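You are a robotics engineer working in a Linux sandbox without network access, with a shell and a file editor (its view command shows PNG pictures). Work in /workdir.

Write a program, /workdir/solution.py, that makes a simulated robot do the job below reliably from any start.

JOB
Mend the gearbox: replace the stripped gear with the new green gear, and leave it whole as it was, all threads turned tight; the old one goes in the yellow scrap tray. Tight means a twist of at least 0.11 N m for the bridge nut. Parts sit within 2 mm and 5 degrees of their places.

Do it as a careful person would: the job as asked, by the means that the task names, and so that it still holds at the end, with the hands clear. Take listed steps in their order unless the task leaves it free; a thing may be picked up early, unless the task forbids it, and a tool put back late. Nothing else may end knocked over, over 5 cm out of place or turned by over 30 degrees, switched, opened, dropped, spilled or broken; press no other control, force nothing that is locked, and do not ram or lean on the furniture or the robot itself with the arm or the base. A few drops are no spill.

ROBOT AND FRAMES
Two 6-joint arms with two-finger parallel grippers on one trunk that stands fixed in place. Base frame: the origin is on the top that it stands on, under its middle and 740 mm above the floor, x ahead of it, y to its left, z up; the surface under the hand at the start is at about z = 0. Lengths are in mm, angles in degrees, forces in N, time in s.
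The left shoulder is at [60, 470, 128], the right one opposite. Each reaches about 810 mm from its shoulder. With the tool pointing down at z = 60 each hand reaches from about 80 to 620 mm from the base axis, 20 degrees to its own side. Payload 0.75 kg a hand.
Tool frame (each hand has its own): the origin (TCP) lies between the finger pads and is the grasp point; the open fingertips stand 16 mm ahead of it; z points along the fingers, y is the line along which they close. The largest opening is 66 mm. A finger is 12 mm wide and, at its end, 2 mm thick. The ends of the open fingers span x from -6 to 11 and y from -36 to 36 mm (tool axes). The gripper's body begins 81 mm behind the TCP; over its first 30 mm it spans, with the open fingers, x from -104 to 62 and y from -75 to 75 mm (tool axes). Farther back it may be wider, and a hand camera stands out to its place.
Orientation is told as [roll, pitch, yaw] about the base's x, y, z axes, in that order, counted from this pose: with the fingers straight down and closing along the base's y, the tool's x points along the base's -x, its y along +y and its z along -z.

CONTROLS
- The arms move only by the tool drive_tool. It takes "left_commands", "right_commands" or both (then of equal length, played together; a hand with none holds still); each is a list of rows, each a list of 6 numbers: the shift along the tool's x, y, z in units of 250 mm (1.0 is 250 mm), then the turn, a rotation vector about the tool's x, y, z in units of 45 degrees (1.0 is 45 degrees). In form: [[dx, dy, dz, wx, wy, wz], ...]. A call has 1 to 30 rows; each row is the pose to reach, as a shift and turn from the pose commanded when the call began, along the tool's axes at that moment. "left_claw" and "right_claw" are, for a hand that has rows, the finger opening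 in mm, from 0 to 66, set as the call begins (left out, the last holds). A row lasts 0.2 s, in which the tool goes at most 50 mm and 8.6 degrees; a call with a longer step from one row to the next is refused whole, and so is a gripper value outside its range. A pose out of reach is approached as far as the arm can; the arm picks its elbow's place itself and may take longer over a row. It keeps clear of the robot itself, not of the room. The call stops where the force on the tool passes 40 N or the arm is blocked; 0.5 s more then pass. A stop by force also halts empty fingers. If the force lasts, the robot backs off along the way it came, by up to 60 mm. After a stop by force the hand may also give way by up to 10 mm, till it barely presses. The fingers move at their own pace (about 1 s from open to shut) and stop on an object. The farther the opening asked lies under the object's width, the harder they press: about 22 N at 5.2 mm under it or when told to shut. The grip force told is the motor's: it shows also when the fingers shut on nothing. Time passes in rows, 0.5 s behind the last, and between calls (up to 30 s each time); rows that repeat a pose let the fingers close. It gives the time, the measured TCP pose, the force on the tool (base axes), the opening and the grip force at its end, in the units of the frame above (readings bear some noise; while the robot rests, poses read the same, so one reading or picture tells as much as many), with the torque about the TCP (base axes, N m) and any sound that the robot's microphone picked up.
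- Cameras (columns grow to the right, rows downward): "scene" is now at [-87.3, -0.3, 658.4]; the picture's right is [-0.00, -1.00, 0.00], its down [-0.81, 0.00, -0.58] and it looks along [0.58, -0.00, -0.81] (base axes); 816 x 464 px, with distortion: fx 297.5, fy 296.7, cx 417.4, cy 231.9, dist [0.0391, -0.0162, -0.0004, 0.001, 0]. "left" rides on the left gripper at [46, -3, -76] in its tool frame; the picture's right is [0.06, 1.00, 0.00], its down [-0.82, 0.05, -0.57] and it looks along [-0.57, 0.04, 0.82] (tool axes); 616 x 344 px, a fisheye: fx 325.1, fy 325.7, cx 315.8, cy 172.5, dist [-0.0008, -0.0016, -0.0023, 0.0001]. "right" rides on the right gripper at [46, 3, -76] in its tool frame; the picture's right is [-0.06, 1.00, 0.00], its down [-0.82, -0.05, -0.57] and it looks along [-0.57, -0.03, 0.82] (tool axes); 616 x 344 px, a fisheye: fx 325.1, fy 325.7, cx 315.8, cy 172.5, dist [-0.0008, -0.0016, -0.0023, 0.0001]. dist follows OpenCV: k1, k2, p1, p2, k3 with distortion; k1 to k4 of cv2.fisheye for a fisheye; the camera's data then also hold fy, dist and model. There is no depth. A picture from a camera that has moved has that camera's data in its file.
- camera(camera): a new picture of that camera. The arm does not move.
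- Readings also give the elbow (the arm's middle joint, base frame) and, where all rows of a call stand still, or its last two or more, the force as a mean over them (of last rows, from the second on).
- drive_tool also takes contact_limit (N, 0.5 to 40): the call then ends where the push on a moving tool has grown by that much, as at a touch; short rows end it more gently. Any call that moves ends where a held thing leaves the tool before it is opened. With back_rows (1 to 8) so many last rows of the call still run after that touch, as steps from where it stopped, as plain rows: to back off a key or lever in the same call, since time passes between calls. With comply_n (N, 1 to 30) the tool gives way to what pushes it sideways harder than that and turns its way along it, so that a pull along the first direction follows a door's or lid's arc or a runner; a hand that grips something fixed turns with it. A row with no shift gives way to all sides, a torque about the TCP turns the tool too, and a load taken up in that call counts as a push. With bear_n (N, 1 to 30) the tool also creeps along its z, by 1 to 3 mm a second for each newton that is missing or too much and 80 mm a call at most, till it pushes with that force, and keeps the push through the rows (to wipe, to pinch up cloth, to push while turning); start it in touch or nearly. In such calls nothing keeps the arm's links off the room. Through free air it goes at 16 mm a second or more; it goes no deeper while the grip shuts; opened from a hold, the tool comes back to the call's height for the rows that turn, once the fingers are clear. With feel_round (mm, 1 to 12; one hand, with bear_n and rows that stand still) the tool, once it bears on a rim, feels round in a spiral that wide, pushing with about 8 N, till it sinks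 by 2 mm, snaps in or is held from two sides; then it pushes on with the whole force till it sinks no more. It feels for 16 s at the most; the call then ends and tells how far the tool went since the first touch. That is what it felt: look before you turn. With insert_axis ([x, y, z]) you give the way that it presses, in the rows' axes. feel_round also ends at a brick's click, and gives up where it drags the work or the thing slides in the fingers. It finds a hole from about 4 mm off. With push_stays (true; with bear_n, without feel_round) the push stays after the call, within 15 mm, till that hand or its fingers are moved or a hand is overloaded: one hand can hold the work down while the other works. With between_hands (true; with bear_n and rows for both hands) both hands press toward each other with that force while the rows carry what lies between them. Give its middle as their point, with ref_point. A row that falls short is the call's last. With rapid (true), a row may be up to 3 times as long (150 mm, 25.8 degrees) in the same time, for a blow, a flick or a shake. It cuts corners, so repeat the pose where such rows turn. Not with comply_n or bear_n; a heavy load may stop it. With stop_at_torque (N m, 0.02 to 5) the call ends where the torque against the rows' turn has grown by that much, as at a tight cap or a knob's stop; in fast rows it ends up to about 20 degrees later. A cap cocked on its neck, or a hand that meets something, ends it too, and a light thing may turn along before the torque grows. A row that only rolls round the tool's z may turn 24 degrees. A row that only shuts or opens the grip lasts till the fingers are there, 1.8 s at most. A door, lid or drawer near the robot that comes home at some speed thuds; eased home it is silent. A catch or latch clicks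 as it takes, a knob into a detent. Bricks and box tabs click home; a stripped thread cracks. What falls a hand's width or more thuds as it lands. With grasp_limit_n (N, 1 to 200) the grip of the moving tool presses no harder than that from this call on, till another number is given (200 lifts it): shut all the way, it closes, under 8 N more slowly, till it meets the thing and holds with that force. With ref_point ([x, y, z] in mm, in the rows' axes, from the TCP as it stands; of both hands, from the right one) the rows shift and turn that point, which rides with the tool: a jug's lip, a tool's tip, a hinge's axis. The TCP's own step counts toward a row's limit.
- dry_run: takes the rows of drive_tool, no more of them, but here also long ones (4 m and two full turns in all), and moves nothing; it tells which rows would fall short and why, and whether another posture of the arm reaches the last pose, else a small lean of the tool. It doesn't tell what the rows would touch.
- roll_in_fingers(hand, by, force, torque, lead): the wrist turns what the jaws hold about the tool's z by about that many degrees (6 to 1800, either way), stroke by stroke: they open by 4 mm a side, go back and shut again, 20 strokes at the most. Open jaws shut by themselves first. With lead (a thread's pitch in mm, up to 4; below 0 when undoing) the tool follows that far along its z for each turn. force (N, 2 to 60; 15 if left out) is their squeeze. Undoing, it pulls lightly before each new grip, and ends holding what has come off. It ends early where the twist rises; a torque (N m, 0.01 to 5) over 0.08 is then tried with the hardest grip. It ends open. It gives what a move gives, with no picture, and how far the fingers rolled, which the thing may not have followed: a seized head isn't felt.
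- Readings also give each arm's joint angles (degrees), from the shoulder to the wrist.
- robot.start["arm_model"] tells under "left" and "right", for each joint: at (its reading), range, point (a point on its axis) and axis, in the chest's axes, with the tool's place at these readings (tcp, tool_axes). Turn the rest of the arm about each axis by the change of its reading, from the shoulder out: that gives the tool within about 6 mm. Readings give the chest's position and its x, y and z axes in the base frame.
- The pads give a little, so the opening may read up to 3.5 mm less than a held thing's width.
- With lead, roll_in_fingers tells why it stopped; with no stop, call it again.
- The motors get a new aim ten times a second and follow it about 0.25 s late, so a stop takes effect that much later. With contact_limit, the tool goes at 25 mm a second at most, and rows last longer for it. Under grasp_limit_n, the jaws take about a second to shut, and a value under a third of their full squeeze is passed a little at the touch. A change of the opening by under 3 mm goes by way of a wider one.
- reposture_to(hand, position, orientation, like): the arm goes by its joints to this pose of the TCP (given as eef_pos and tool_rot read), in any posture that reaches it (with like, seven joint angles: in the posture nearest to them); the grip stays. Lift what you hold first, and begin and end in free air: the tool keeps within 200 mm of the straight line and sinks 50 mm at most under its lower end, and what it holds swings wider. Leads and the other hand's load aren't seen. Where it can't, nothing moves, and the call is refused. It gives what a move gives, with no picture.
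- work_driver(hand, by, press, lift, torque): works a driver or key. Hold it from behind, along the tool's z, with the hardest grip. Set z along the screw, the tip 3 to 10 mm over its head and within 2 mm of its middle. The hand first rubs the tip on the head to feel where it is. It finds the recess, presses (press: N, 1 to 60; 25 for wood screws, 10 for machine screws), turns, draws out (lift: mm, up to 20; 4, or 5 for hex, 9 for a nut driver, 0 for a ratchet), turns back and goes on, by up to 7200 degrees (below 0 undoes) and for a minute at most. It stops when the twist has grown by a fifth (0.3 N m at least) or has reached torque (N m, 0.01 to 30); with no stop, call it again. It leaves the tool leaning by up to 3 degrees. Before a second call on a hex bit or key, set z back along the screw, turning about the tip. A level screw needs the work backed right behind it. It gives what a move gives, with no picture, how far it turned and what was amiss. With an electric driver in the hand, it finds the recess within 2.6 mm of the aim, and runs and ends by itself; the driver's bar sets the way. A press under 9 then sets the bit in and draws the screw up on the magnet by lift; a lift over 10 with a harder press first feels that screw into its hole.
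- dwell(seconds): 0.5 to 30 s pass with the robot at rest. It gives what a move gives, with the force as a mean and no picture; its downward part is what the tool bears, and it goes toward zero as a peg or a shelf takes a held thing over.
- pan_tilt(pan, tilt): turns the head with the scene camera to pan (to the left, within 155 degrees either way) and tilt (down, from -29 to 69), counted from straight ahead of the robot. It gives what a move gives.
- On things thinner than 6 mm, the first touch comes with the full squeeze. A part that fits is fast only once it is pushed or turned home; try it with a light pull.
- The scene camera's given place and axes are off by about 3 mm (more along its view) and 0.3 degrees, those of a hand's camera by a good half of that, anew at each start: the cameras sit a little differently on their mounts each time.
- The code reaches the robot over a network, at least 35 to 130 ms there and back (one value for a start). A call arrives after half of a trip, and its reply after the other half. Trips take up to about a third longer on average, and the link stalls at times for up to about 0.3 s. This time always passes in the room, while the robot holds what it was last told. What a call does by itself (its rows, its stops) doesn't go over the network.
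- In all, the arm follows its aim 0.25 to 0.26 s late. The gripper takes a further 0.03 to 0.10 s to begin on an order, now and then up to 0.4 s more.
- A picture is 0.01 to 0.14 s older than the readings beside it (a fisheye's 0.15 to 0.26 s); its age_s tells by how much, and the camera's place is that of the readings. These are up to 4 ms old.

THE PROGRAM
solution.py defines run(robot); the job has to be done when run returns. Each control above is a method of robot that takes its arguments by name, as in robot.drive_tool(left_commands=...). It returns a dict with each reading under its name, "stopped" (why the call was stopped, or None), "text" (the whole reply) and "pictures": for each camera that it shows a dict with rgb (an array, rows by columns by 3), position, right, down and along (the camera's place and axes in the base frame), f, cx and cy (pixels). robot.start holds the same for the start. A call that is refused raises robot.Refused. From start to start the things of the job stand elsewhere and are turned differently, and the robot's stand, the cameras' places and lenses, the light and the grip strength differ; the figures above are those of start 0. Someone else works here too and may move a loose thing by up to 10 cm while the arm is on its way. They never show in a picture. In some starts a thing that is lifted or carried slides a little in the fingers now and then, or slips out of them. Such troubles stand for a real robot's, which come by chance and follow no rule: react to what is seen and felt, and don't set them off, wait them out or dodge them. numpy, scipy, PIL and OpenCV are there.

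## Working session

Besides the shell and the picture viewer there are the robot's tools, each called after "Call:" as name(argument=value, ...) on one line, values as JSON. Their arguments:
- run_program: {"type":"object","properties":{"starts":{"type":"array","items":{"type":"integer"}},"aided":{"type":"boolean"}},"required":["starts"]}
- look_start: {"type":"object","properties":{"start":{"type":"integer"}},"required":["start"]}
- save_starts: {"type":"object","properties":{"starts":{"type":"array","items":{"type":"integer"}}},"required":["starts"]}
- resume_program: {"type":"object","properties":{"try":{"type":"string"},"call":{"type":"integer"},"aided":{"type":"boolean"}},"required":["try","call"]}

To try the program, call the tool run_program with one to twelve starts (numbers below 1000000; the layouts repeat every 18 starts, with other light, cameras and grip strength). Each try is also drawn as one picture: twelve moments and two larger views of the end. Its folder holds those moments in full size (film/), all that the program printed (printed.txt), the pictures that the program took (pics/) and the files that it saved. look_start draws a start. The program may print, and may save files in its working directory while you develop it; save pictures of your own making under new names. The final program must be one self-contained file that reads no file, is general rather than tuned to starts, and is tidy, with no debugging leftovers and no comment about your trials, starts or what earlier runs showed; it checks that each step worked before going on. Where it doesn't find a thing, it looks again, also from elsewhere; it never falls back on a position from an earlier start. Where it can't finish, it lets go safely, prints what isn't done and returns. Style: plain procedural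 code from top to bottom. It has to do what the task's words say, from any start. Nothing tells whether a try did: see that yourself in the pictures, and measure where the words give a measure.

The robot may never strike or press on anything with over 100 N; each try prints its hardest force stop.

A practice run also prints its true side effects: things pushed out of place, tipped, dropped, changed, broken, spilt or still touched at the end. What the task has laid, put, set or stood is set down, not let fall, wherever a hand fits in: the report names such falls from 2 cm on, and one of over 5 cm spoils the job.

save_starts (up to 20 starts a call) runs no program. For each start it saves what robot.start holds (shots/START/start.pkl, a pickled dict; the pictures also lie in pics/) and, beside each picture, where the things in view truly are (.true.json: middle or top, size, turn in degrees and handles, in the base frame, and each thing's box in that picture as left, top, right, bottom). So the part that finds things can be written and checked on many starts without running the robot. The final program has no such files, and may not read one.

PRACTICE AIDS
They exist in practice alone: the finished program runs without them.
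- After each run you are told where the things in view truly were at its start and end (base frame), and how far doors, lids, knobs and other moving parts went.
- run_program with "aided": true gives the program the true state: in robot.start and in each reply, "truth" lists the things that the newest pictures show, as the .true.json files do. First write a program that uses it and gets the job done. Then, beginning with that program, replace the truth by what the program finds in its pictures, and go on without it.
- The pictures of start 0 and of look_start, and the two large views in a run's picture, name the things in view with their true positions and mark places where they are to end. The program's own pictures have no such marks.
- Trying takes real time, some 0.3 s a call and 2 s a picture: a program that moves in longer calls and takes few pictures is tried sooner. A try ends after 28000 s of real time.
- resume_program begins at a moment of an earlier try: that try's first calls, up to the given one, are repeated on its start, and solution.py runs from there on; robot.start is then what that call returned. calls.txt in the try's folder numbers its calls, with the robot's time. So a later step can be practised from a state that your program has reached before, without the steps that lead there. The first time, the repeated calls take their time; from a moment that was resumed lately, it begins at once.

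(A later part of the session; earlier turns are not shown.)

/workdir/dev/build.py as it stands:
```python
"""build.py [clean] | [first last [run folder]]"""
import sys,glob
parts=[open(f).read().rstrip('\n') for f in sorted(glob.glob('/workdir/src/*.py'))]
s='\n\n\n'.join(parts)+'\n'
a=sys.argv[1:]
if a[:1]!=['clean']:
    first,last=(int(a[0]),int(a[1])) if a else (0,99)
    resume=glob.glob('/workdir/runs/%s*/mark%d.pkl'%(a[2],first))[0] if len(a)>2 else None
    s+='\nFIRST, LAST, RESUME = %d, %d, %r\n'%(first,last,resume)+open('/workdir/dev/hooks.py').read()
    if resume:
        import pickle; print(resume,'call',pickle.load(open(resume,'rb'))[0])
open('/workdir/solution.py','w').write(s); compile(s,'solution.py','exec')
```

```bash
cd /workdir && for r in runs/030_* runs/027_*; do echo -n "$(basename $r): "; grep -E "stroke .* -1.0|spin -2.5|STEP . screw" $r/trace.txt | sed -E 's/.*STEP.*/|/; s/.*stroke.*stopp.*Mz ([-0-9.]+).*/S\1/; s/.*stroke.*Mz ([-0-9.]+).*/(\1)/; s/.*spin.*Mz ([-0-9.]+).*/\1/' | sed 's/0\././' | tr '\n' ' '; echo; done
```

```text
030_start18: | (.09) (.06) (.01) (.03) (.09) (.06) (.10) S-.24 .19 .31 | (.08) (.03) (.06) (.11) (.09) (.07) (.06) S-.25 .18 .25 .32 
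030_start21: | (.03) (.05) (.05) (.05) (.01) (.05) (.04) S-.23 .16 .22 .25 .28 .32 | (.09) (.06) (.07) (.06) (.05) (.06) (.05) S-.19 .23 .26 .29 .28 .33 
030_start22: (-.06) (-.04) (-.07) | | | | | 
030_start25: (-.07) (-.03) (-.07) (-.04) (-.04) | (.05) (.06) (.03) (.08) (.05) (.06) (.06) S-.13 .23 .27 .27 .29 .27 .21 .20 .33 | (.06) (.10) (.08) (.07) (.06) (.06) (.09) S-.22 .21 .27 .25 .28 .29 .26 .31 
030_start30: | (.04) (.04) (.13) (.07) (.05) (.06) (.10) S-.27 .24 .33 | (.06) (.10) (.05) (.08) (.10) (.12) (.08) S-.36 .15 .24 .31 
030_start31: | (.07) (.08) (.05) (.07) (.06) (.12) (.04) S-.17 .30 .21 .28 .41 | (.07) (.03) (.08) (.04) (.05) (.06) (.06) S-.24 .25 .24 .28 .28 .34 
030_start33: | (.08) (.06) (.06) (.08) (.08) (.05) (.09) S.08 .30 .30 .29 .30 .29 .28 .28 .04 S-.33 .07 .26 .34 | (.06) (.07) (.07) (.07) (.08) (.07) (.07) S-.20 .21 .27 .35 
030_start34: | (.08) (.04) (.06) (.05) (.06) (.05) (.04) S-.19 .21 .26 .25 .27 .34 | (.09) (.06) (.10) (.06) (.08) (.06) (.08) S-.20 .23 .23 .24 .21 .30 .33 
027_start10: (-.05) (-.06) (-.09) (-.01) (-.07) (-.06) (-.02) (-.05) | (.03) (.07) (.04) (.03) (.05) (.07) (.04) S-.15 .26 .26 .28 .37 | (.08) (.06) (.02) (.08) (.06) (.07) (.06) S-.12 .21 .19 .25 .26 .30 .28 .27 .28 
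027_start11: (-.06) (-.07) (-.05) (-.06) (-.05) (-.03) | (.03) (.07) (.07) (.01) (.04) (.04) (.05) S-.18 .26 .26 .21 .21 .17 .17 .17 .12 S-.19 .18 .25 .30 .23 .31 | (.08) (.09) (.10) (.08) (.04) (.06) (.02) | S-.30 .14 .25 .30 .39 
027_start14: | (.08) (.06) (.06) (.05) (.05) (.06) (.04) S-.15 .29 .22 .25 .33 | (.07) (.04) (.08) (.09) (.06) (.09) (.06) S-.24 .21 .26 .31 
027_start19: | (.04) (.05) (.01) (.07) (.04) (.05) (.07) S-.14 .22 .30 .30 .26 .27 .30 .30 .23 | (.05) (.08) (.07) (.06) (.05) (.06) (.05) S-.22 .23 .26 .26 .29 .30 .27 .31 
027_start20: (-.05) (.00) (-.04) (-.04) | (.06) (.06) (.05) (.07) (.05) (.05) (.04) S-.24 .20 .30 .27 .29 .30 .33 | (.06) (.07) (.05) (.03) (.04) (.06) (.04) S-.13 .24 .34 
027_start26: (-.07) (-.08) (-.02) | (.05) (.08) (.05) (.08) (.05) (.04) (.04) S-.19 .21 .26 .27 .28 .32 | (.04) (.09) (.05) (.03) (.07) (.01) (.08) S-.16 .32 
027_start6: | (.07) (.04) (.04) (.07) (.05) (.06) (.04) S-.24 .27 .22 .27 .28 .28 .30 .36 | | | | | 
027_start9: | (.08) (.05) (.08) (.07) (.09) (.10) (.04) S-.25 .17 .23 .29 .39 | (.05) (.06) (.08) (.06) (.05) (.06) (.09) S-.20 .25 .35 
```

```bash
cd /workdir && python3 dev/build.py
```

```text
(no output)
```

Call:
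run_program(starts=[22,35,37,38,41,42,44,45,46,47], aided=true)

```text
start 22: the program ran to its end; ended at 841 s after 576 calls; force stops 0; side effects: none; picture: runs/031_start22/film.png
truly, at the start (base frame, mm): blue gear middle [350.0, -13.0, 62.0], turned -90.0 degrees; green gear middle [299.0, -324.0, 30.0], turned -90.0 degrees; white gear middle [350.0, -82.0, 77.0], turned -90.0 degrees; bearing bridge middle [350.0, -40.0, 88.0], turned -90.0 degrees; bridge nut middle [350.0, 50.0, 91.0], turned -90.0 degrees; bridge nut middle [350.0, -130.0, 91.0], turned -90.0 degrees; output pulley middle [350.0, -82.0, 99.0], turned -90.0 degrees; stripped gear middle [350.0, -47.0, 66.0], turned -90.0 degrees; yellow scrap tray top [435.0, 175.0, 22.0], turned -90.0 degrees; gearbox frame middle [350.0, -40.0, 56.0], turned -90.0 degrees; motor pinion middle [350.0, 22.0, 59.0], turned to 0.0 degrees (shut 0.0, open 360.0); cream project board middle [365.0, -40.0, 16.0], turned -90.0 degrees; yellow scrap tray middle [435.0, 175.0, 29.0], turned -90.0 degrees; gearbox leaflet middle [635.0, -40.0, 133.0], turned -90.0 degrees
truly, at the end (base frame, mm): blue gear middle [351.0, -13.0, 62.0], turned -90.0 degrees; green gear middle [350.0, -47.0, 66.0], turned -91.0 degrees; white gear middle [350.0, -82.0, 77.0], turned -88.0 degrees; bearing bridge middle [351.0, -40.0, 88.0], turned -90.0 degrees; bridge nut middle [351.0, 50.0, 91.0], turned -3.0 degrees; bridge nut middle [350.0, -130.0, 91.0], turned 54.0 degrees; output pulley middle [350.0, -82.0, 99.0], turned -88.0 degrees; stripped gear middle [432.0, 174.0, 34.0], turned -151.0 degrees; yellow scrap tray top [435.0, 175.0, 22.0], turned -90.0 degrees; yellow scrap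 tray middle [435.0, 175.0, 29.0], turned -90.0 degrees; gearbox frame middle [350.0, -40.0, 56.0], turned -90.0 degrees; motor pinion middle [350.0, 22.0, 59.0], turned to -0.0 degrees (shut 0.0, open 360.0); cream project board middle [365.0, -40.0, 16.0], turned -90.0 degrees
truly, parts that move: motor pinion turns from 0 (shut) to 360 (open) degrees: 0 at the start, 0 to 0 on the way, -0 at the end
time 841 calls 576

start 35: the program ran to its end; ended at 888 s after 594 calls; force stops 0; side effects: none; picture: runs/031_start35/film.png
truly, at the start (base frame, mm): blue gear middle [350.0, -63.0, 62.0], turned -90.0 degrees; green gear middle [333.0, -327.0, 30.0], turned -94.0 degrees; white gear middle [350.0, -131.0, 77.0], turned -90.0 degrees; bearing bridge middle [350.0, -90.0, 88.0], turned -90.0 degrees; bridge nut middle [350.0, 0.0, 91.0], turned -90.0 degrees; bridge nut middle [350.0, -180.0, 91.0], turned -90.0 degrees; output pulley middle [350.0, -131.0, 99.0], turned -90.0 degrees; stripped gear middle [350.0, -97.0, 66.0], turned -90.0 degrees; yellow scrap tray top [435.0, 125.0, 22.0], turned -90.0 degrees; motor pinion middle [350.0, -28.0, 59.0], turned to 0.0 degrees (shut 0.0, open 360.0); yellow scrap tray middle [435.0, 125.0, 29.0], turned -90.0 degrees; gearbox frame middle [350.0, -90.0, 56.0], turned -90.0 degrees; cream project board middle [365.0, -90.0, 16.0], turned -90.0 degrees; gearbox leaflet middle [635.0, -90.0, 133.0], turned -90.0 degrees
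truly, at the end (base frame, mm): blue gear middle [350.0, -62.0, 62.0], turned -91.0 degrees; green gear middle [350.0, -97.0, 66.0], turned -90.0 degrees; white gear middle [350.0, -131.0, 77.0], turned -90.0 degrees; bearing bridge middle [350.0, -89.0, 88.0], turned -90.0 degrees; bridge nut middle [351.0, 1.0, 91.0], turned 33.0 degrees; bridge nut middle [350.0, -179.0, 91.0], turned 3.0 degrees; output pulley middle [350.0, -131.0, 99.0], turned -90.0 degrees; stripped gear middle [435.0, 123.0, 34.0], turned -121.0 degrees; yellow scrap tray top [435.0, 125.0, 22.0], turned -90.0 degrees; gearbox frame middle [350.0, -89.0, 56.0], turned -90.0 degrees; yellow scrap tray middle [435.0, 125.0, 29.0], turned -90.0 degrees; cream project board middle [365.0, -90.0, 16.0], turned -90.0 degrees; motor pinion middle [350.0, -28.0, 59.0], turned to -0.0 degrees (shut 0.0, open 360.0)
truly, parts that move: motor pinion turns from 0 (shut) to 360 (open) degrees: 0 at the start, 0 to 0 on the way, -0 at the end
time 888 calls 594

start 37: the program ran to its end; ended at 935 s after 641 calls; force stops 0; side effects: none; picture: runs/031_start37/film.png
truly, at the start (base frame, mm): blue gear middle [350.0, -13.0, 62.0], turned -90.0 degrees; green gear middle [336.0, -252.0, 30.0], turned -56.0 degrees; white gear middle [350.0, -81.0, 77.0], turned -90.0 degrees; bearing bridge middle [350.0, -40.0, 88.0], turned -90.0 degrees; bridge nut middle [350.0, 50.0, 91.0], turned -90.0 degrees; bridge nut middle [350.0, -130.0, 91.0], turned -90.0 degrees; output pulley middle [350.0, -81.0, 99.0], turned -90.0 degrees; stripped gear middle [350.0, -47.0, 66.0], turned -90.0 degrees; yellow scrap tray top [435.0, 175.0, 22.0], turned -90.0 degrees; motor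 pinion middle [350.0, 22.0, 59.0], turned to 0.0 degrees (shut 0.0, open 360.0); gearbox frame middle [350.0, -40.0, 56.0], turned -90.0 degrees; yellow scrap tray middle [435.0, 175.0, 29.0], turned -90.0 degrees; cream project board middle [365.0, -40.0, 16.0], turned -90.0 degrees; gearbox leaflet middle [635.0, -40.0, 133.0], turned -90.0 degrees
truly, at the end (base frame, mm): blue gear middle [350.0, -12.0, 62.0], turned -90.0 degrees; green gear middle [350.0, -47.0, 66.0], turned -60.0 degrees; white gear middle [350.0, -81.0, 77.0], turned -87.0 degrees; bearing bridge middle [350.0, -39.0, 88.0], turned -90.0 degrees; bridge nut middle [351.0, 51.0, 91.0], turned 44.0 degrees; bridge nut middle [350.0, -129.0, 91.0], turned 64.0 degrees; output pulley middle [350.0, -81.0, 99.0], turned -87.0 degrees; stripped gear middle [436.0, 172.0, 34.0], turned -135.0 degrees; yellow scrap tray top [435.0, 175.0, 22.0], turned -90.0 degrees; yellow scrap tray middle [435.0, 175.0, 29.0], turned -90.0 degrees; gearbox frame middle [350.0, -39.0, 56.0], turned -90.0 degrees; motor pinion middle [351.0, 22.0, 59.0], turned to -0.0 degrees (shut 0.0, open 360.0); cream project board middle [365.0, -40.0, 16.0], turned -90.0 degrees
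truly, parts that move: motor pinion turns from 0 (shut) to 360 (open) degrees: 0 at the start, 0 to 0 on the way, -0 at the end
time 935 calls 641

start 38: the program ran to its end; ended at 912 s after 626 calls; force stops 0; side effects: none; picture: runs/031_start38/film.png
truly, at the start (base frame, mm): blue gear middle [350.0, -13.0, 62.0], turned -90.0 degrees; green gear middle [374.0, -196.0, 30.0], turned -151.0 degrees; white gear middle [350.0, -81.0, 77.0], turned -90.0 degrees; bearing bridge middle [350.0, -40.0, 88.0], turned -90.0 degrees; bridge nut middle [350.0, 50.0, 91.0], turned -90.0 degrees; bridge nut middle [350.0, -130.0, 91.0], turned -90.0 degrees; output pulley middle [350.0, -81.0, 99.0], turned -90.0 degrees; stripped gear middle [350.0, -47.0, 66.0], turned -90.0 degrees; yellow scrap tray top [435.0, 175.0, 22.0], turned -90.0 degrees; motor pinion middle [350.0, 22.0, 59.0], turned to 0.0 degrees (shut 0.0, open 360.0); gearbox frame middle [350.0, -40.0, 56.0], turned -90.0 degrees; yellow scrap tray middle [435.0, 175.0, 29.0], turned -90.0 degrees; cream project board middle [365.0, -40.0, 16.0], turned -90.0 degrees; gearbox leaflet middle [641.0, -52.0, 133.0], turned -90.0 degrees
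truly, at the end (base frame, mm): blue gear middle [350.0, -12.0, 62.0], turned -90.0 degrees; green gear middle [350.0, -46.0, 66.0], turned -135.0 degrees; white gear middle [350.0, -81.0, 77.0], turned -89.0 degrees; bearing bridge middle [350.0, -39.0, 88.0], turned -90.0 degrees; bridge nut middle [351.0, 51.0, 91.0], turned 51.0 degrees; bridge nut middle [350.0, -129.0, 91.0], turned 47.0 degrees; output pulley middle [350.0, -81.0, 99.0], turned -89.0 degrees; stripped gear middle [435.0, 173.0, 34.0], turned -135.0 degrees; yellow scrap tray top [435.0, 175.0, 22.0], turned -90.0 degrees; yellow scrap tray middle [435.0, 175.0, 29.0], turned -90.0 degrees; gearbox frame middle [350.0, -39.0, 56.0], turned -90.0 degrees; motor pinion middle [350.0, 22.0, 59.0], turned to 0.0 degrees (shut 0.0, open 360.0); cream project board middle [365.0, -40.0, 16.0], turned -90.0 degrees
truly, parts that move: motor pinion turns from 0 (shut) to 360 (open) degrees: 0 at the start, 0 to 0 on the way, 0 at the end
time 912 calls 626

start 41: the program ran to its end; ended at 978 s after 651 calls; force stops 0; side effects: none; picture: runs/031_start41/film.png
truly, at the start (base frame, mm): blue gear middle [250.0, -13.0, 62.0], turned -90.0 degrees; green gear middle [304.0, -261.0, 30.0], turned 135.0 degrees; white gear middle [250.0, -82.0, 77.0], turned -90.0 degrees; bearing bridge middle [250.0, -40.0, 88.0], turned -90.0 degrees; bridge nut middle [250.0, 50.0, 91.0], turned -90.0 degrees; bridge nut middle [250.0, -130.0, 91.0], turned -90.0 degrees; output pulley middle [250.0, -82.0, 99.0], turned -90.0 degrees; stripped gear middle [250.0, -47.0, 66.0], turned -90.0 degrees; yellow scrap tray top [335.0, 175.0, 22.0], turned -90.0 degrees; yellow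 scrap tray middle [335.0, 175.0, 29.0], turned -90.0 degrees; motor pinion middle [250.0, 22.0, 59.0], turned to 0.0 degrees (shut 0.0, open 360.0); gearbox frame middle [250.0, -40.0, 56.0], turned -90.0 degrees; cream project board middle [265.0, -40.0, 16.0], turned -90.0 degrees; gearbox leaflet middle [542.0, -57.0, 133.0], turned -91.0 degrees
truly, at the end (base frame, mm): blue gear middle [250.0, -13.0, 62.0], turned -90.0 degrees; green gear middle [250.0, -47.0, 66.0], turned 138.0 degrees; white gear middle [250.0, -81.0, 77.0], turned -83.0 degrees; bearing bridge middle [251.0, -40.0, 88.0], turned -90.0 degrees; bridge nut middle [251.0, 50.0, 91.0], turned 24.0 degrees; bridge nut middle [250.0, -130.0, 91.0], turned 44.0 degrees; output pulley middle [250.0, -81.0, 99.0], turned -83.0 degrees; stripped gear middle [335.0, 174.0, 34.0], turned -134.0 degrees; yellow scrap tray top [335.0, 175.0, 22.0], turned -90.0 degrees; yellow scrap tray middle [335.0, 175.0, 29.0], turned -90.0 degrees; motor pinion middle [250.0, 22.0, 59.0], turned to 0.0 degrees (shut 0.0, open 360.0); gearbox frame middle [250.0, -40.0, 56.0], turned -90.0 degrees; cream project board middle [265.0, -40.0, 16.0], turned -90.0 degrees; gearbox leaflet middle [542.0, -57.0, 133.0], turned -91.0 degrees
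truly, parts that move: motor pinion turns from 0 (shut) to 360 (open) degrees: 0 at the start, 0 to 0 on the way, 0 at the end
time 978 calls 651

start 42: the program ran to its end; ended at 893 s after 599 calls; force stops 0; side effects: none; picture: runs/031_start42/film.png
truly, at the start (base frame, mm): blue gear middle [350.0, -13.0, 62.0], turned -90.0 degrees; green gear middle [249.0, -15.0, 30.0], turned 3.0 degrees; white gear middle [350.0, -82.0, 77.0], turned -90.0 degrees; bearing bridge middle [350.0, -40.0, 88.0], turned -90.0 degrees; bridge nut middle [350.0, 50.0, 91.0], turned -90.0 degrees; bridge nut middle [350.0, -130.0, 91.0], turned -90.0 degrees; output pulley middle [350.0, -82.0, 99.0], turned -90.0 degrees; stripped gear middle [350.0, -47.0, 66.0], turned -90.0 degrees; yellow scrap tray top [435.0, 175.0, 22.0], turned -90.0 degrees; motor pinion middle [350.0, 22.0, 59.0], turned to -0.0 degrees (shut 0.0, open 360.0); gearbox frame middle [350.0, -40.0, 56.0], turned -90.0 degrees; yellow scrap tray middle [435.0, 175.0, 29.0], turned -90.0 degrees; cream project board middle [365.0, -40.0, 16.0], turned -90.0 degrees; gearbox leaflet middle [640.0, -50.0, 133.0], turned -90.0 degrees
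truly, at the end (base frame, mm): blue gear middle [350.0, -12.0, 62.0], turned -90.0 degrees; green gear middle [350.0, -47.0, 66.0], turned -1.0 degrees; white gear middle [350.0, -81.0, 77.0], turned -96.0 degrees; bearing bridge middle [350.0, -39.0, 88.0], turned -90.0 degrees; bridge nut middle [351.0, 50.0, 91.0], turned 33.0 degrees; bridge nut middle [350.0, -130.0, 91.0], turned 57.0 degrees; output pulley middle [350.0, -81.0, 99.0], turned -96.0 degrees; stripped gear middle [435.0, 174.0, 34.0], turned -149.0 degrees; yellow scrap tray top [435.0, 175.0, 22.0], turned -90.0 degrees; yellow scrap tray middle [435.0, 175.0, 29.0], turned -90.0 degrees; gearbox frame middle [350.0, -40.0, 56.0], turned -90.0 degrees; motor pinion middle [350.0, 22.0, 59.0], turned to -0.0 degrees (shut 0.0, open 360.0); cream project board middle [365.0, -40.0, 16.0], turned -90.0 degrees
truly, parts that move: motor pinion turns from 0 (shut) to 360 (open) degrees: -0 at the start, -0 to -0 on the way, -0 at the end
Setback: something is in the way of the left hand
Setback: something is in the way of the left hand
time 892 calls 599

start 44: the program ran to its end; ended at 864 s after 610 calls; force stops 0; side effects: none; picture: runs/031_start44/film.png
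truly, at the start (base frame, mm): blue gear middle [300.0, 37.0, 62.0], turned -90.0 degrees; green gear middle [162.0, -185.0, 30.0], turned -125.0 degrees; white gear middle [300.0, -32.0, 77.0], turned -90.0 degrees; bearing bridge middle [300.0, 10.0, 88.0], turned -90.0 degrees; bridge nut middle [300.0, 100.0, 91.0], turned -90.0 degrees; bridge nut middle [300.0, -80.0, 91.0], turned -90.0 degrees; output pulley middle [300.0, -32.0, 99.0], turned -90.0 degrees; stripped gear middle [300.0, 3.0, 66.0], turned -90.0 degrees; yellow scrap tray top [297.0, 191.0, 22.0], turned 78.0 degrees; motor pinion middle [300.0, 72.0, 59.0], turned to 0.0 degrees (shut 0.0, open 360.0); yellow scrap tray middle [297.0, 191.0, 29.0], turned 78.0 degrees; gearbox frame middle [300.0, 10.0, 56.0], turned -90.0 degrees; cream project board middle [315.0, 10.0, 16.0], turned -90.0 degrees; gearbox leaflet middle [585.0, 10.0, 133.0], turned -90.0 degrees
truly, at the end (base frame, mm): blue gear middle [300.0, 37.0, 62.0], turned -90.0 degrees; green gear middle [300.0, 2.0, 66.0], turned -135.0 degrees; white gear middle [300.0, -32.0, 77.0], turned -89.0 degrees; bearing bridge middle [300.0, 10.0, 88.0], turned -90.0 degrees; bridge nut middle [301.0, 100.0, 91.0], turned 52.0 degrees; bridge nut middle [300.0, -80.0, 91.0], turned 58.0 degrees; output pulley middle [300.0, -32.0, 99.0], turned -89.0 degrees; stripped gear middle [297.0, 187.0, 34.0], turned -135.0 degrees; yellow scrap tray top [297.0, 191.0, 22.0], turned 78.0 degrees; yellow scrap tray middle [297.0, 191.0, 29.0], turned 78.0 degrees; motor pinion middle [300.0, 71.0, 59.0], turned to -0.0 degrees (shut 0.0, open 360.0); gearbox frame middle [300.0, 10.0, 56.0], turned -90.0 degrees; cream project board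 middle [315.0, 10.0, 16.0], turned -90.0 degrees
truly, parts that move: motor pinion turns from 0 (shut) to 360 (open) degrees: 0 at the start, 0 to 0 on the way, -0 at the end
time 864 calls 610

start 45: the program ran to its end; ended at 875 s after 637 calls; force stops 0; side effects: none; picture: runs/031_start45/film.png
truly, at the start (base frame, mm): blue gear middle [350.0, -13.0, 62.0], turned -90.0 degrees; green gear middle [392.0, -199.0, 30.0], turned -172.0 degrees; white gear middle [350.0, -81.0, 77.0], turned -90.0 degrees; bearing bridge middle [350.0, -40.0, 88.0], turned -90.0 degrees; bridge nut middle [350.0, 50.0, 91.0], turned -90.0 degrees; bridge nut middle [350.0, -130.0, 91.0], turned -90.0 degrees; output pulley middle [350.0, -81.0, 99.0], turned -90.0 degrees; stripped gear middle [350.0, -47.0, 66.0], turned -90.0 degrees; yellow scrap tray top [435.0, 175.0, 22.0], turned -90.0 degrees; motor pinion middle [350.0, 22.0, 59.0], turned to 0.0 degrees (shut 0.0, open 360.0); gearbox frame middle [350.0, -40.0, 56.0], turned -90.0 degrees; cream project board middle [365.0, -40.0, 16.0], turned -90.0 degrees; yellow scrap tray middle [435.0, 175.0, 29.0], turned -90.0 degrees; gearbox leaflet middle [644.0, -21.0, 133.0], turned -90.0 degrees
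truly, at the end (base frame, mm): blue gear middle [350.0, -13.0, 62.0], turned -90.0 degrees; green gear middle [350.0, -47.0, 66.0], turned -180.0 degrees; white gear middle [350.0, -81.0, 77.0], turned -83.0 degrees; bearing bridge middle [350.0, -39.0, 88.0], turned -90.0 degrees; bridge nut middle [351.0, 50.0, 91.0], turned 66.0 degrees; bridge nut middle [350.0, -130.0, 91.0], turned 57.0 degrees; output pulley middle [350.0, -81.0, 99.0], turned -83.0 degrees; stripped gear middle [435.0, 173.0, 34.0], turned -151.0 degrees; yellow scrap tray top [435.0, 175.0, 22.0], turned -90.0 degrees; yellow scrap tray middle [435.0, 175.0, 29.0], turned -90.0 degrees; gearbox frame middle [350.0, -40.0, 56.0], turned -90.0 degrees; cream project board middle [365.0, -40.0, 16.0], turned -90.0 degrees; motor pinion middle [350.0, 22.0, 59.0], turned to 0.0 degrees (shut 0.0, open 360.0)
truly, parts that move: motor pinion turns from 0 (shut) to 360 (open) degrees: 0 at the start, 0 to 0 on the way, 0 at the end
time 875 calls 637

start 46: the program ran to its end; ended at 911 s after 609 calls; force stops 0; side effects: none; picture: runs/031_start46/film.png
truly, at the start (base frame, mm): blue gear middle [350.0, -13.0, 62.0], turned -90.0 degrees; green gear middle [333.0, -321.0, 30.0], turned 171.0 degrees; white gear middle [350.0, -82.0, 77.0], turned -90.0 degrees; bearing bridge middle [350.0, -40.0, 88.0], turned -90.0 degrees; bridge nut middle [350.0, 50.0, 91.0], turned -90.0 degrees; bridge nut middle [350.0, -130.0, 91.0], turned -90.0 degrees; output pulley middle [350.0, -82.0, 99.0], turned -90.0 degrees; stripped gear middle [350.0, -47.0, 66.0], turned -90.0 degrees; yellow scrap tray top [435.0, 175.0, 22.0], turned -90.0 degrees; motor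 pinion middle [350.0, 22.0, 59.0], turned to 0.0 degrees (shut 0.0, open 360.0); yellow scrap tray middle [435.0, 175.0, 29.0], turned -90.0 degrees; gearbox frame middle [350.0, -40.0, 56.0], turned -90.0 degrees; cream project board middle [365.0, -40.0, 16.0], turned -90.0 degrees; gearbox leaflet middle [635.0, -40.0, 133.0], turned -90.0 degrees
truly, at the end (base frame, mm): blue gear middle [350.0, -13.0, 62.0], turned -90.0 degrees; green gear middle [350.0, -47.0, 66.0], turned 165.0 degrees; white gear middle [350.0, -81.0, 77.0], turned -91.0 degrees; bearing bridge middle [350.0, -40.0, 88.0], turned -90.0 degrees; bridge nut middle [351.0, 50.0, 91.0], turned 37.0 degrees; bridge nut middle [350.0, -130.0, 91.0], turned 33.0 degrees; output pulley middle [350.0, -81.0, 99.0], turned -91.0 degrees; stripped gear middle [433.0, 172.0, 34.0], turned -136.0 degrees; yellow scrap tray top [435.0, 175.0, 22.0], turned -90.0 degrees; yellow scrap tray middle [435.0, 175.0, 29.0], turned -90.0 degrees; gearbox frame middle [350.0, -40.0, 56.0], turned -90.0 degrees; motor pinion middle [350.0, 22.0, 59.0], turned to -0.0 degrees (shut 0.0, open 360.0); cream project board middle [365.0, -40.0, 16.0], turned -90.0 degrees
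truly, parts that move: motor pinion turns from 0 (shut) to 360 (open) degrees: 0 at the start, 0 to 0 on the way, -0 at the end
time 911 calls 609

start 47: the program ran to its end; ended at 912 s after 647 calls; force stops 0; side effects: none; picture: runs/031_start47/film.png
truly, at the start (base frame, mm): blue gear middle [300.0, -63.0, 62.0], turned -90.0 degrees; green gear middle [359.0, -295.0, 30.0], turned 25.0 degrees; white gear middle [300.0, -132.0, 77.0], turned -90.0 degrees; bearing bridge middle [300.0, -90.0, 88.0], turned -90.0 degrees; bridge nut middle [300.0, 0.0, 91.0], turned -90.0 degrees; bridge nut middle [300.0, -180.0, 91.0], turned -90.0 degrees; output pulley middle [300.0, -132.0, 99.0], turned -90.0 degrees; stripped gear middle [300.0, -97.0, 66.0], turned -90.0 degrees; yellow scrap tray top [385.0, 125.0, 22.0], turned -90.0 degrees; motor pinion middle [300.0, -28.0, 59.0], turned to 0.0 degrees (shut 0.0, open 360.0); gearbox frame middle [300.0, -90.0, 56.0], turned -90.0 degrees; cream project board middle [315.0, -90.0, 16.0], turned -90.0 degrees; yellow scrap tray middle [385.0, 125.0, 29.0], turned -90.0 degrees; gearbox leaflet middle [585.0, -90.0, 133.0], turned -90.0 degrees
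truly, at the end (base frame, mm): blue gear middle [300.0, -62.0, 62.0], turned -90.0 degrees; green gear middle [300.0, -97.0, 66.0], turned 105.0 degrees; white gear middle [300.0, -131.0, 77.0], turned -96.0 degrees; bearing bridge middle [300.0, -89.0, 88.0], turned -90.0 degrees; bridge nut middle [300.0, 1.0, 91.0], turned 36.0 degrees; bridge nut middle [300.0, -179.0, 91.0], turned 58.0 degrees; output pulley middle [300.0, -131.0, 99.0], turned -96.0 degrees; stripped gear middle [386.0, 124.0, 34.0], turned -165.0 degrees; yellow scrap tray top [385.0, 125.0, 22.0], turned -90.0 degrees; gearbox frame middle [300.0, -89.0, 56.0], turned -90.0 degrees; yellow scrap tray middle [385.0, 125.0, 29.0], turned -90.0 degrees; cream project board middle [315.0, -90.0, 16.0], turned -90.0 degrees; motor pinion middle [300.0, -28.0, 59.0], turned to -0.0 degrees (shut 0.0, open 360.0); gearbox leaflet middle [585.0, -90.0, 133.0], turned -90.0 degrees
truly, parts that move: motor pinion turns from 0 (shut) to 360 (open) degrees: 0 at the start, 0 to 0 on the way, -0 at the end
time 912 calls 647
```

```bash
cd /workdir; wc -l src/*.py; cat src/a_base.py src/b_shapes.py
```

```text
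   67 src/a_base.py
  151 src/b_shapes.py
  268 src/c_vision.py
  220 src/d_arm.py
  208 src/e_look.py
  494 src/f_job.py
 1408 total
"""Mend the gearbox: undo the nuts, lift the bridge off, swap the gear, build it up again and scrap the old gear.

Poses are 4 x 4 matrices in mm, angles are in degrees. The gearbox's own frame has its origin on the table under
the gearbox's middle, y toward the motor end and z up. A part's frame has its origin in the middle of its underside.
"""
from types import SimpleNamespace

import cv2
import numpy as np

inv, norm = np.linalg.inv, np.linalg.norm
S = SimpleNamespace()  # what the program knows of the robot and the things


class Setback(Exception):
    """A step did not work out."""


# ---------------------------------------------------------------- poses

def turn(v):
    return cv2.Rodrigues(np.radians(np.array(v, float)))[0]


def rotvec(R):
    return np.degrees(cv2.Rodrigues(np.ascontiguousarray(R))[0].ravel())


def pose(p=(0, 0, 0), R=np.eye(3)):
    M = np.eye(4)
    M[:3, :3], M[:3, 3] = R, p
    return M


def apply(M, P):
    return np.asarray(P, float) @ M[:3, :3].T + M[:3, 3]


def gap(A, B):
    """The shift and turn, in the outer frame's axes, that take A to B."""
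    return np.r_[B[:3, 3] - A[:3, 3], rotvec(B[:3, :3] @ A[:3, :3].T)]


def shifted(M, d):
    return pose(M[:3, 3] + d[:3], turn(d[3:]) @ M[:3, :3])


def raised(M, z):
    return pose((0, 0, z)) @ M


def spun(M, angle):
    return M @ pose(R=turn([0, 0, angle]))


def pointing(roll, pitch, yaw):
    return turn([0, 0, yaw]) @ turn([0, pitch, 0]) @ turn([roll, 0, 0]) @ np.diag([-1., 1, -1])


def from_axes(axes):
    return turn(rotvec(np.array(axes, float).T))


def cross(a, b):
    return a[..., 0] * b[..., 1] - a[..., 1] * b[..., 0]


# ---------------------------------------------------------------- the things, as stacks of coloured prisms

PALETTE = {'board': (190, 172, 140), 'wood': (160, 125, 80), 'frame': (66, 62, 62), 'red': (150, 32, 24),
           'brass': (135, 92, 24), 'blue': (30, 58, 120), 'green': (30, 90, 36), 'brown': (100, 64, 36),
           'black': (36, 32, 30), 'yellow': (185, 130, 8), 'hole': (12, 14, 10)}
COLOURS = list(PALETTE)


def ring(r, x=0, y=0, n=24):
    t = np.arange(n) * 2 * np.pi / n
    return np.c_[x + r * np.cos(t), y + r * np.sin(t)]


def rect(x0, x1, y0, y1):
    return np.array([[x0, y0], [x1, y0], [x1, y1], [x0, y1]], float)


def wheel():
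    tooth = np.array([[21.65, -1.4], [25.7, -.5], [25.7, .5], [21.65, 1.4]])
    return np.vstack([tooth @ turn([0, 0, 7.5 + 15 * i])[:2, :2].T for i in range(24)])


def prism(colour, z0, z1, *loops, sharp=True):
    """Without a colour, a prism only hides what is behind it. The edges of sharp ones are looked for in pictures."""
    a = np.vstack(loops)
    lo, hi = a.min(0), a.max(0)
    return SimpleNamespace(colour=COLOURS.index(colour) if colour else -1, z=np.array([z0, z1], float), corner=a,
                           ahead=np.vstack([np.roll(l, -1, 0) - l for l in loops]),
                           behind=np.vstack([l - np.roll(l, 1, 0) for l in loops]),
                           lo=lo, hi=hi, round=norm(2 * a - lo - hi, axis=1).max() < 1.2 * (hi - lo).min(),
                           sharp=sharp and bool(colour))


def moved(shape, by, sharp=True):
    return [SimpleNamespace(**{**vars(p), 'z': p.z + by[2], 'corner': p.corner + by[:2], 'lo': p.lo + by[:2],
                               'hi': p.hi + by[:2], 'sharp': p.sharp and sharp}) for p in shape]


def gear(colour):
    return [prism(colour, 0, 8, ring(7), sharp=False), prism(colour, 8, 16, wheel()),
            prism(colour, 16, 24, ring(9), sharp=False), prism('hole', 24, 24.05, ring(2.6, n=12))]


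def bridge(rise):
    """The white gear and its pulley come off with the bridge. They hang in it, or rise in it where they are borne."""
    holes = [ring(2.7, 0, y, 12) for y in (-STUD_Y, GEAR_Y, BLUE_Y, STUD_Y)]
    shaft = moved(PULLEY, (0, 0, 4)) + [prism(None, -18, -10, ring(26)), prism(None, -34, 4, ring(7))]
    return [prism('red', 0, 4, rect(-13, 13, -102, 102), *holes),
            prism('red', 4, 14, rect(-13, -10, -18, 70), rect(10, 13, -18, 70)),
            prism('hole', 0, .1, *holes, sharp=False)] + moved(shaft, (0, WHITE_Y, rise))


def grasp(point, lean):
    """The tool's pose that has a point between its pads, closing along x with the camera on the y side."""
    R = turn([lean, 0, 0]) @ pointing(0, 0, -90)
    return pose(np.array(point) - R @ [1 if lean else 0, 0, 9], R)


def spare(grasp, opening, width):
    return SimpleNamespace(grasp=grasp, opening=opening, width=width)


BOARD_TOP, PLATE_TOP, PILLAR_TOP, PIN_TOP, PULLEY_SEAT, STUD_TOP = 18, 54, 81, 85, 92, 95
BLUE_Y, GEAR_Y, WHITE_Y, STUD_Y = 27.3, -7.1, -41.5, 90
BOARD = [prism('board', 0, BOARD_TOP, rect(-145, 175, -340, 340), sharp=False)]
# The rim round the frame, the leaflet and three pegs.
FIXTURES = [prism('wood', 18, 26, rect(-39, 39, -110, 110), rect(-33, 33, -104, 104), sharp=False),
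            prism(None, 18, 19, rect(-33, 33, -104, 104)),
            *[prism(None, 0, z, rect(x, 400, -240, 240)) for x, z in ((186, 50), (212, 120), (250, 270))],
            *[prism(None, 18, 32, ring(3, x, -190, 12)) for x in (-45, 30, 105)]]
FRAME = [prism('frame', 50, PLATE_TOP, rect(-32, 32, -103, 103)),
         prism('frame', 18, 50, rect(-32, 32, -103, -97), rect(-32, 32, 97, 103)),
         prism(None, PLATE_TOP, 64, ring(12, 0, 62)), prism(None, PLATE_TOP, 62, ring(26, 0, BLUE_Y)),
         prism(None, 62, 70, ring(12, 0, BLUE_Y)),
         *[prism(None, PLATE_TOP, PIN_TOP, ring(2.5, 0, y, 6)) for y in (BLUE_Y, GEAR_Y, WHITE_Y)],
         *[prism('brass', PLATE_TOP, PILLAR_TOP, ring(5.2, 0, y, 12)) for y in (-STUD_Y, STUD_Y)],
         *[prism(None, PILLAR_TOP, STUD_TOP, ring(2.5, 0, y, 6)) for y in (-STUD_Y, STUD_Y)]]
NUT = [prism('brass', 0, 3, ring(5), sharp=False), prism('brass', 3, 12, ring(10), ring(2.6, n=12))]
PULLEY = [prism('black', 11, 13, ring(15)), prism(None, 0, 11, ring(14.8))]
TRAY_EDGE = np.vstack([ring(10, 45 * x, 45 * y, 12)[np.arange(4) + 3 * i - 12]
                       for i, (x, y) in enumerate([(1, 1), (-1, 1), (-1, -1), (1, -1)])])
TRAY = [prism('yellow', 0, 22, TRAY_EDGE, TRAY_EDGE * .95), prism('yellow', 0, 4, TRAY_EDGE, sharp=False)]

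# The left hand as it steadies the frame.
STEADYING = [prism(None, 54, 130, rect(-50, -19, 76, 150), rect(19, 50, 76, 150)),
             prism(None, 85, 300, rect(-78, 78, 130, 330)), prism(None, 195, 300, rect(-26, 26, 85, 140)),
             prism(None, 62, 100, rect(-16, 16, 150, 210))]

SIDE = {'left': 1, 'right': -1}
OTHER = {'left': 'right', 'right': 'left'}
# A part's own grasp fits it to the gearbox; its spare ones only get it out of a tight place.
# spins: turns that leave it as it was; phases: turns to try when looking for it; middle, area: its patch from above
GEAR_WAYS = dict(seat=(0, GEAR_Y, PLATE_TOP), hand='right', grasp=grasp((0, 0, 12), 15), opening=66, width=49,
                 spare=[spare(grasp((0, 0, 26), lean), 36, 21.5) for lean in (15, -10)],
                 spins=range(0, 360, 15), phases=(0, -5, 5), lying=pose(), middle=12, area=1600)
NUT_WAYS = dict(shape=NUT, colour='brass', grasp=spun(grasp((0, 0, 12), 0), 180), opening=34, width=18.3,
                spare=[spare(spun(grasp((0, 0, 12.5), lean), 180), 27, 18.3) for lean in (0, 20)],
                spins=range(0, 360, 15), phases=(0,), lying=pose(), middle=8, area=330)
PARTS = {
    'old gear': SimpleNamespace(shape=gear('brown'), colour='brown', **GEAR_WAYS),
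    'new gear': SimpleNamespace(shape=gear('green'), colour='green', **GEAR_WAYS),
    'left nut': SimpleNamespace(seat=(0, STUD_Y, 85), hand='left', **NUT_WAYS),
    'right nut': SimpleNamespace(seat=(0, -STUD_Y, 85), hand='right', **NUT_WAYS),
    'bridge': SimpleNamespace(shape=bridge(7), colour='red', seat=(0, 0, PILLAR_TOP), hand='right',
                              grasp=grasp((0, -9, 5), 15), opening=44, width=25.3,
                              spare=[spare(pose(R=turn([0, 0, a])) @ grasp((0, y, 7), 15), 35, 25.3)
                                     for a, y in ((0, -9), (0, 15), (180, -15))],
                              spins=(0,), phases=(0,), lying=pose((0, 0, 18.2), turn([-10.2, 0, 0])),
                              middle=24, area=4600),
    'tray': SimpleNamespace(shape=TRAY, colour='yellow', phases=(0,), lying=pose(), middle=12, area=10000)}
PLATE, SHAFT = bridge(7)[:3], bridge(7)[3:]
HANGING = {**{name: part.shape for name, part in PARTS.items()}, 'bridge': bridge(0)}
# The edge of a finger that the hand's camera sees, from the finger's inner face.
FINGER = np.array([[15.6, 18.65, -20], [8.73, .26, 17], [-1.02, -.13, 16], [-21.93, 5.76, -40]])


def hand_points(width):
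    fingers = [(x, side * (width / 2 + y), z)
               for z, x0, x1, thick in ((17, -6, 11, 3), (0, -8, 12, 10), (-20, -15, 16, 19), (-50, -26, 25, 32))
               for x in (x0, (x0 + x1) / 2, x1) for y in (0, thick) for side in (1, -1)]
    rail = [(x, y, -81) for x in (-32, 0, 32) for y in np.linspace(-75, 75, 7)]
    block = [(x, y, z) for x in (-104, -80, -55) for y in (-24, 0, 24) for z in (-81, -125)]
    camera = [(x, y, z) for x in (35, 62) for y in (-14, 14) for z in (-62, -95)]
    return np.array(fingers + rail + block + camera, float)


def rim_points(p, step):
    """Points along a prism's sides, about a step apart, with the direction of the side at each."""
    length = norm(p.ahead, axis=1)
    n = np.ceil(length / step).astype(int)
    i = np.repeat(np.arange(len(n)), n)
    along = (np.arange(n.sum()) - np.repeat(n.cumsum() - n, n) + .5) / n[i]
    return p.corner[i] + along[:, None] * p.ahead[i], p.ahead[i] / length[i, None]


def underside(shape):
    return np.vstack([np.insert(rim_points(p, 8)[0], 2, p.z[0], 1) for p in shape])


def clearance(points, things):
    """How far the points stay from the things."""
    least = np.inf
    for shape, M in things:
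        Q = apply(inv(M), points)
        for p in shape:
            out, half = np.abs(Q[..., :2] - (p.lo + p.hi) / 2), (p.hi - p.lo) / 2
            beside = norm(out, axis=-1) - half[0] if p.round else (out - half).max(-1)
            least = min(least, np.maximum(beside, np.abs(Q[..., 2] - p.z.mean()) - np.ptp(p.z) / 2).min())
    return least
```

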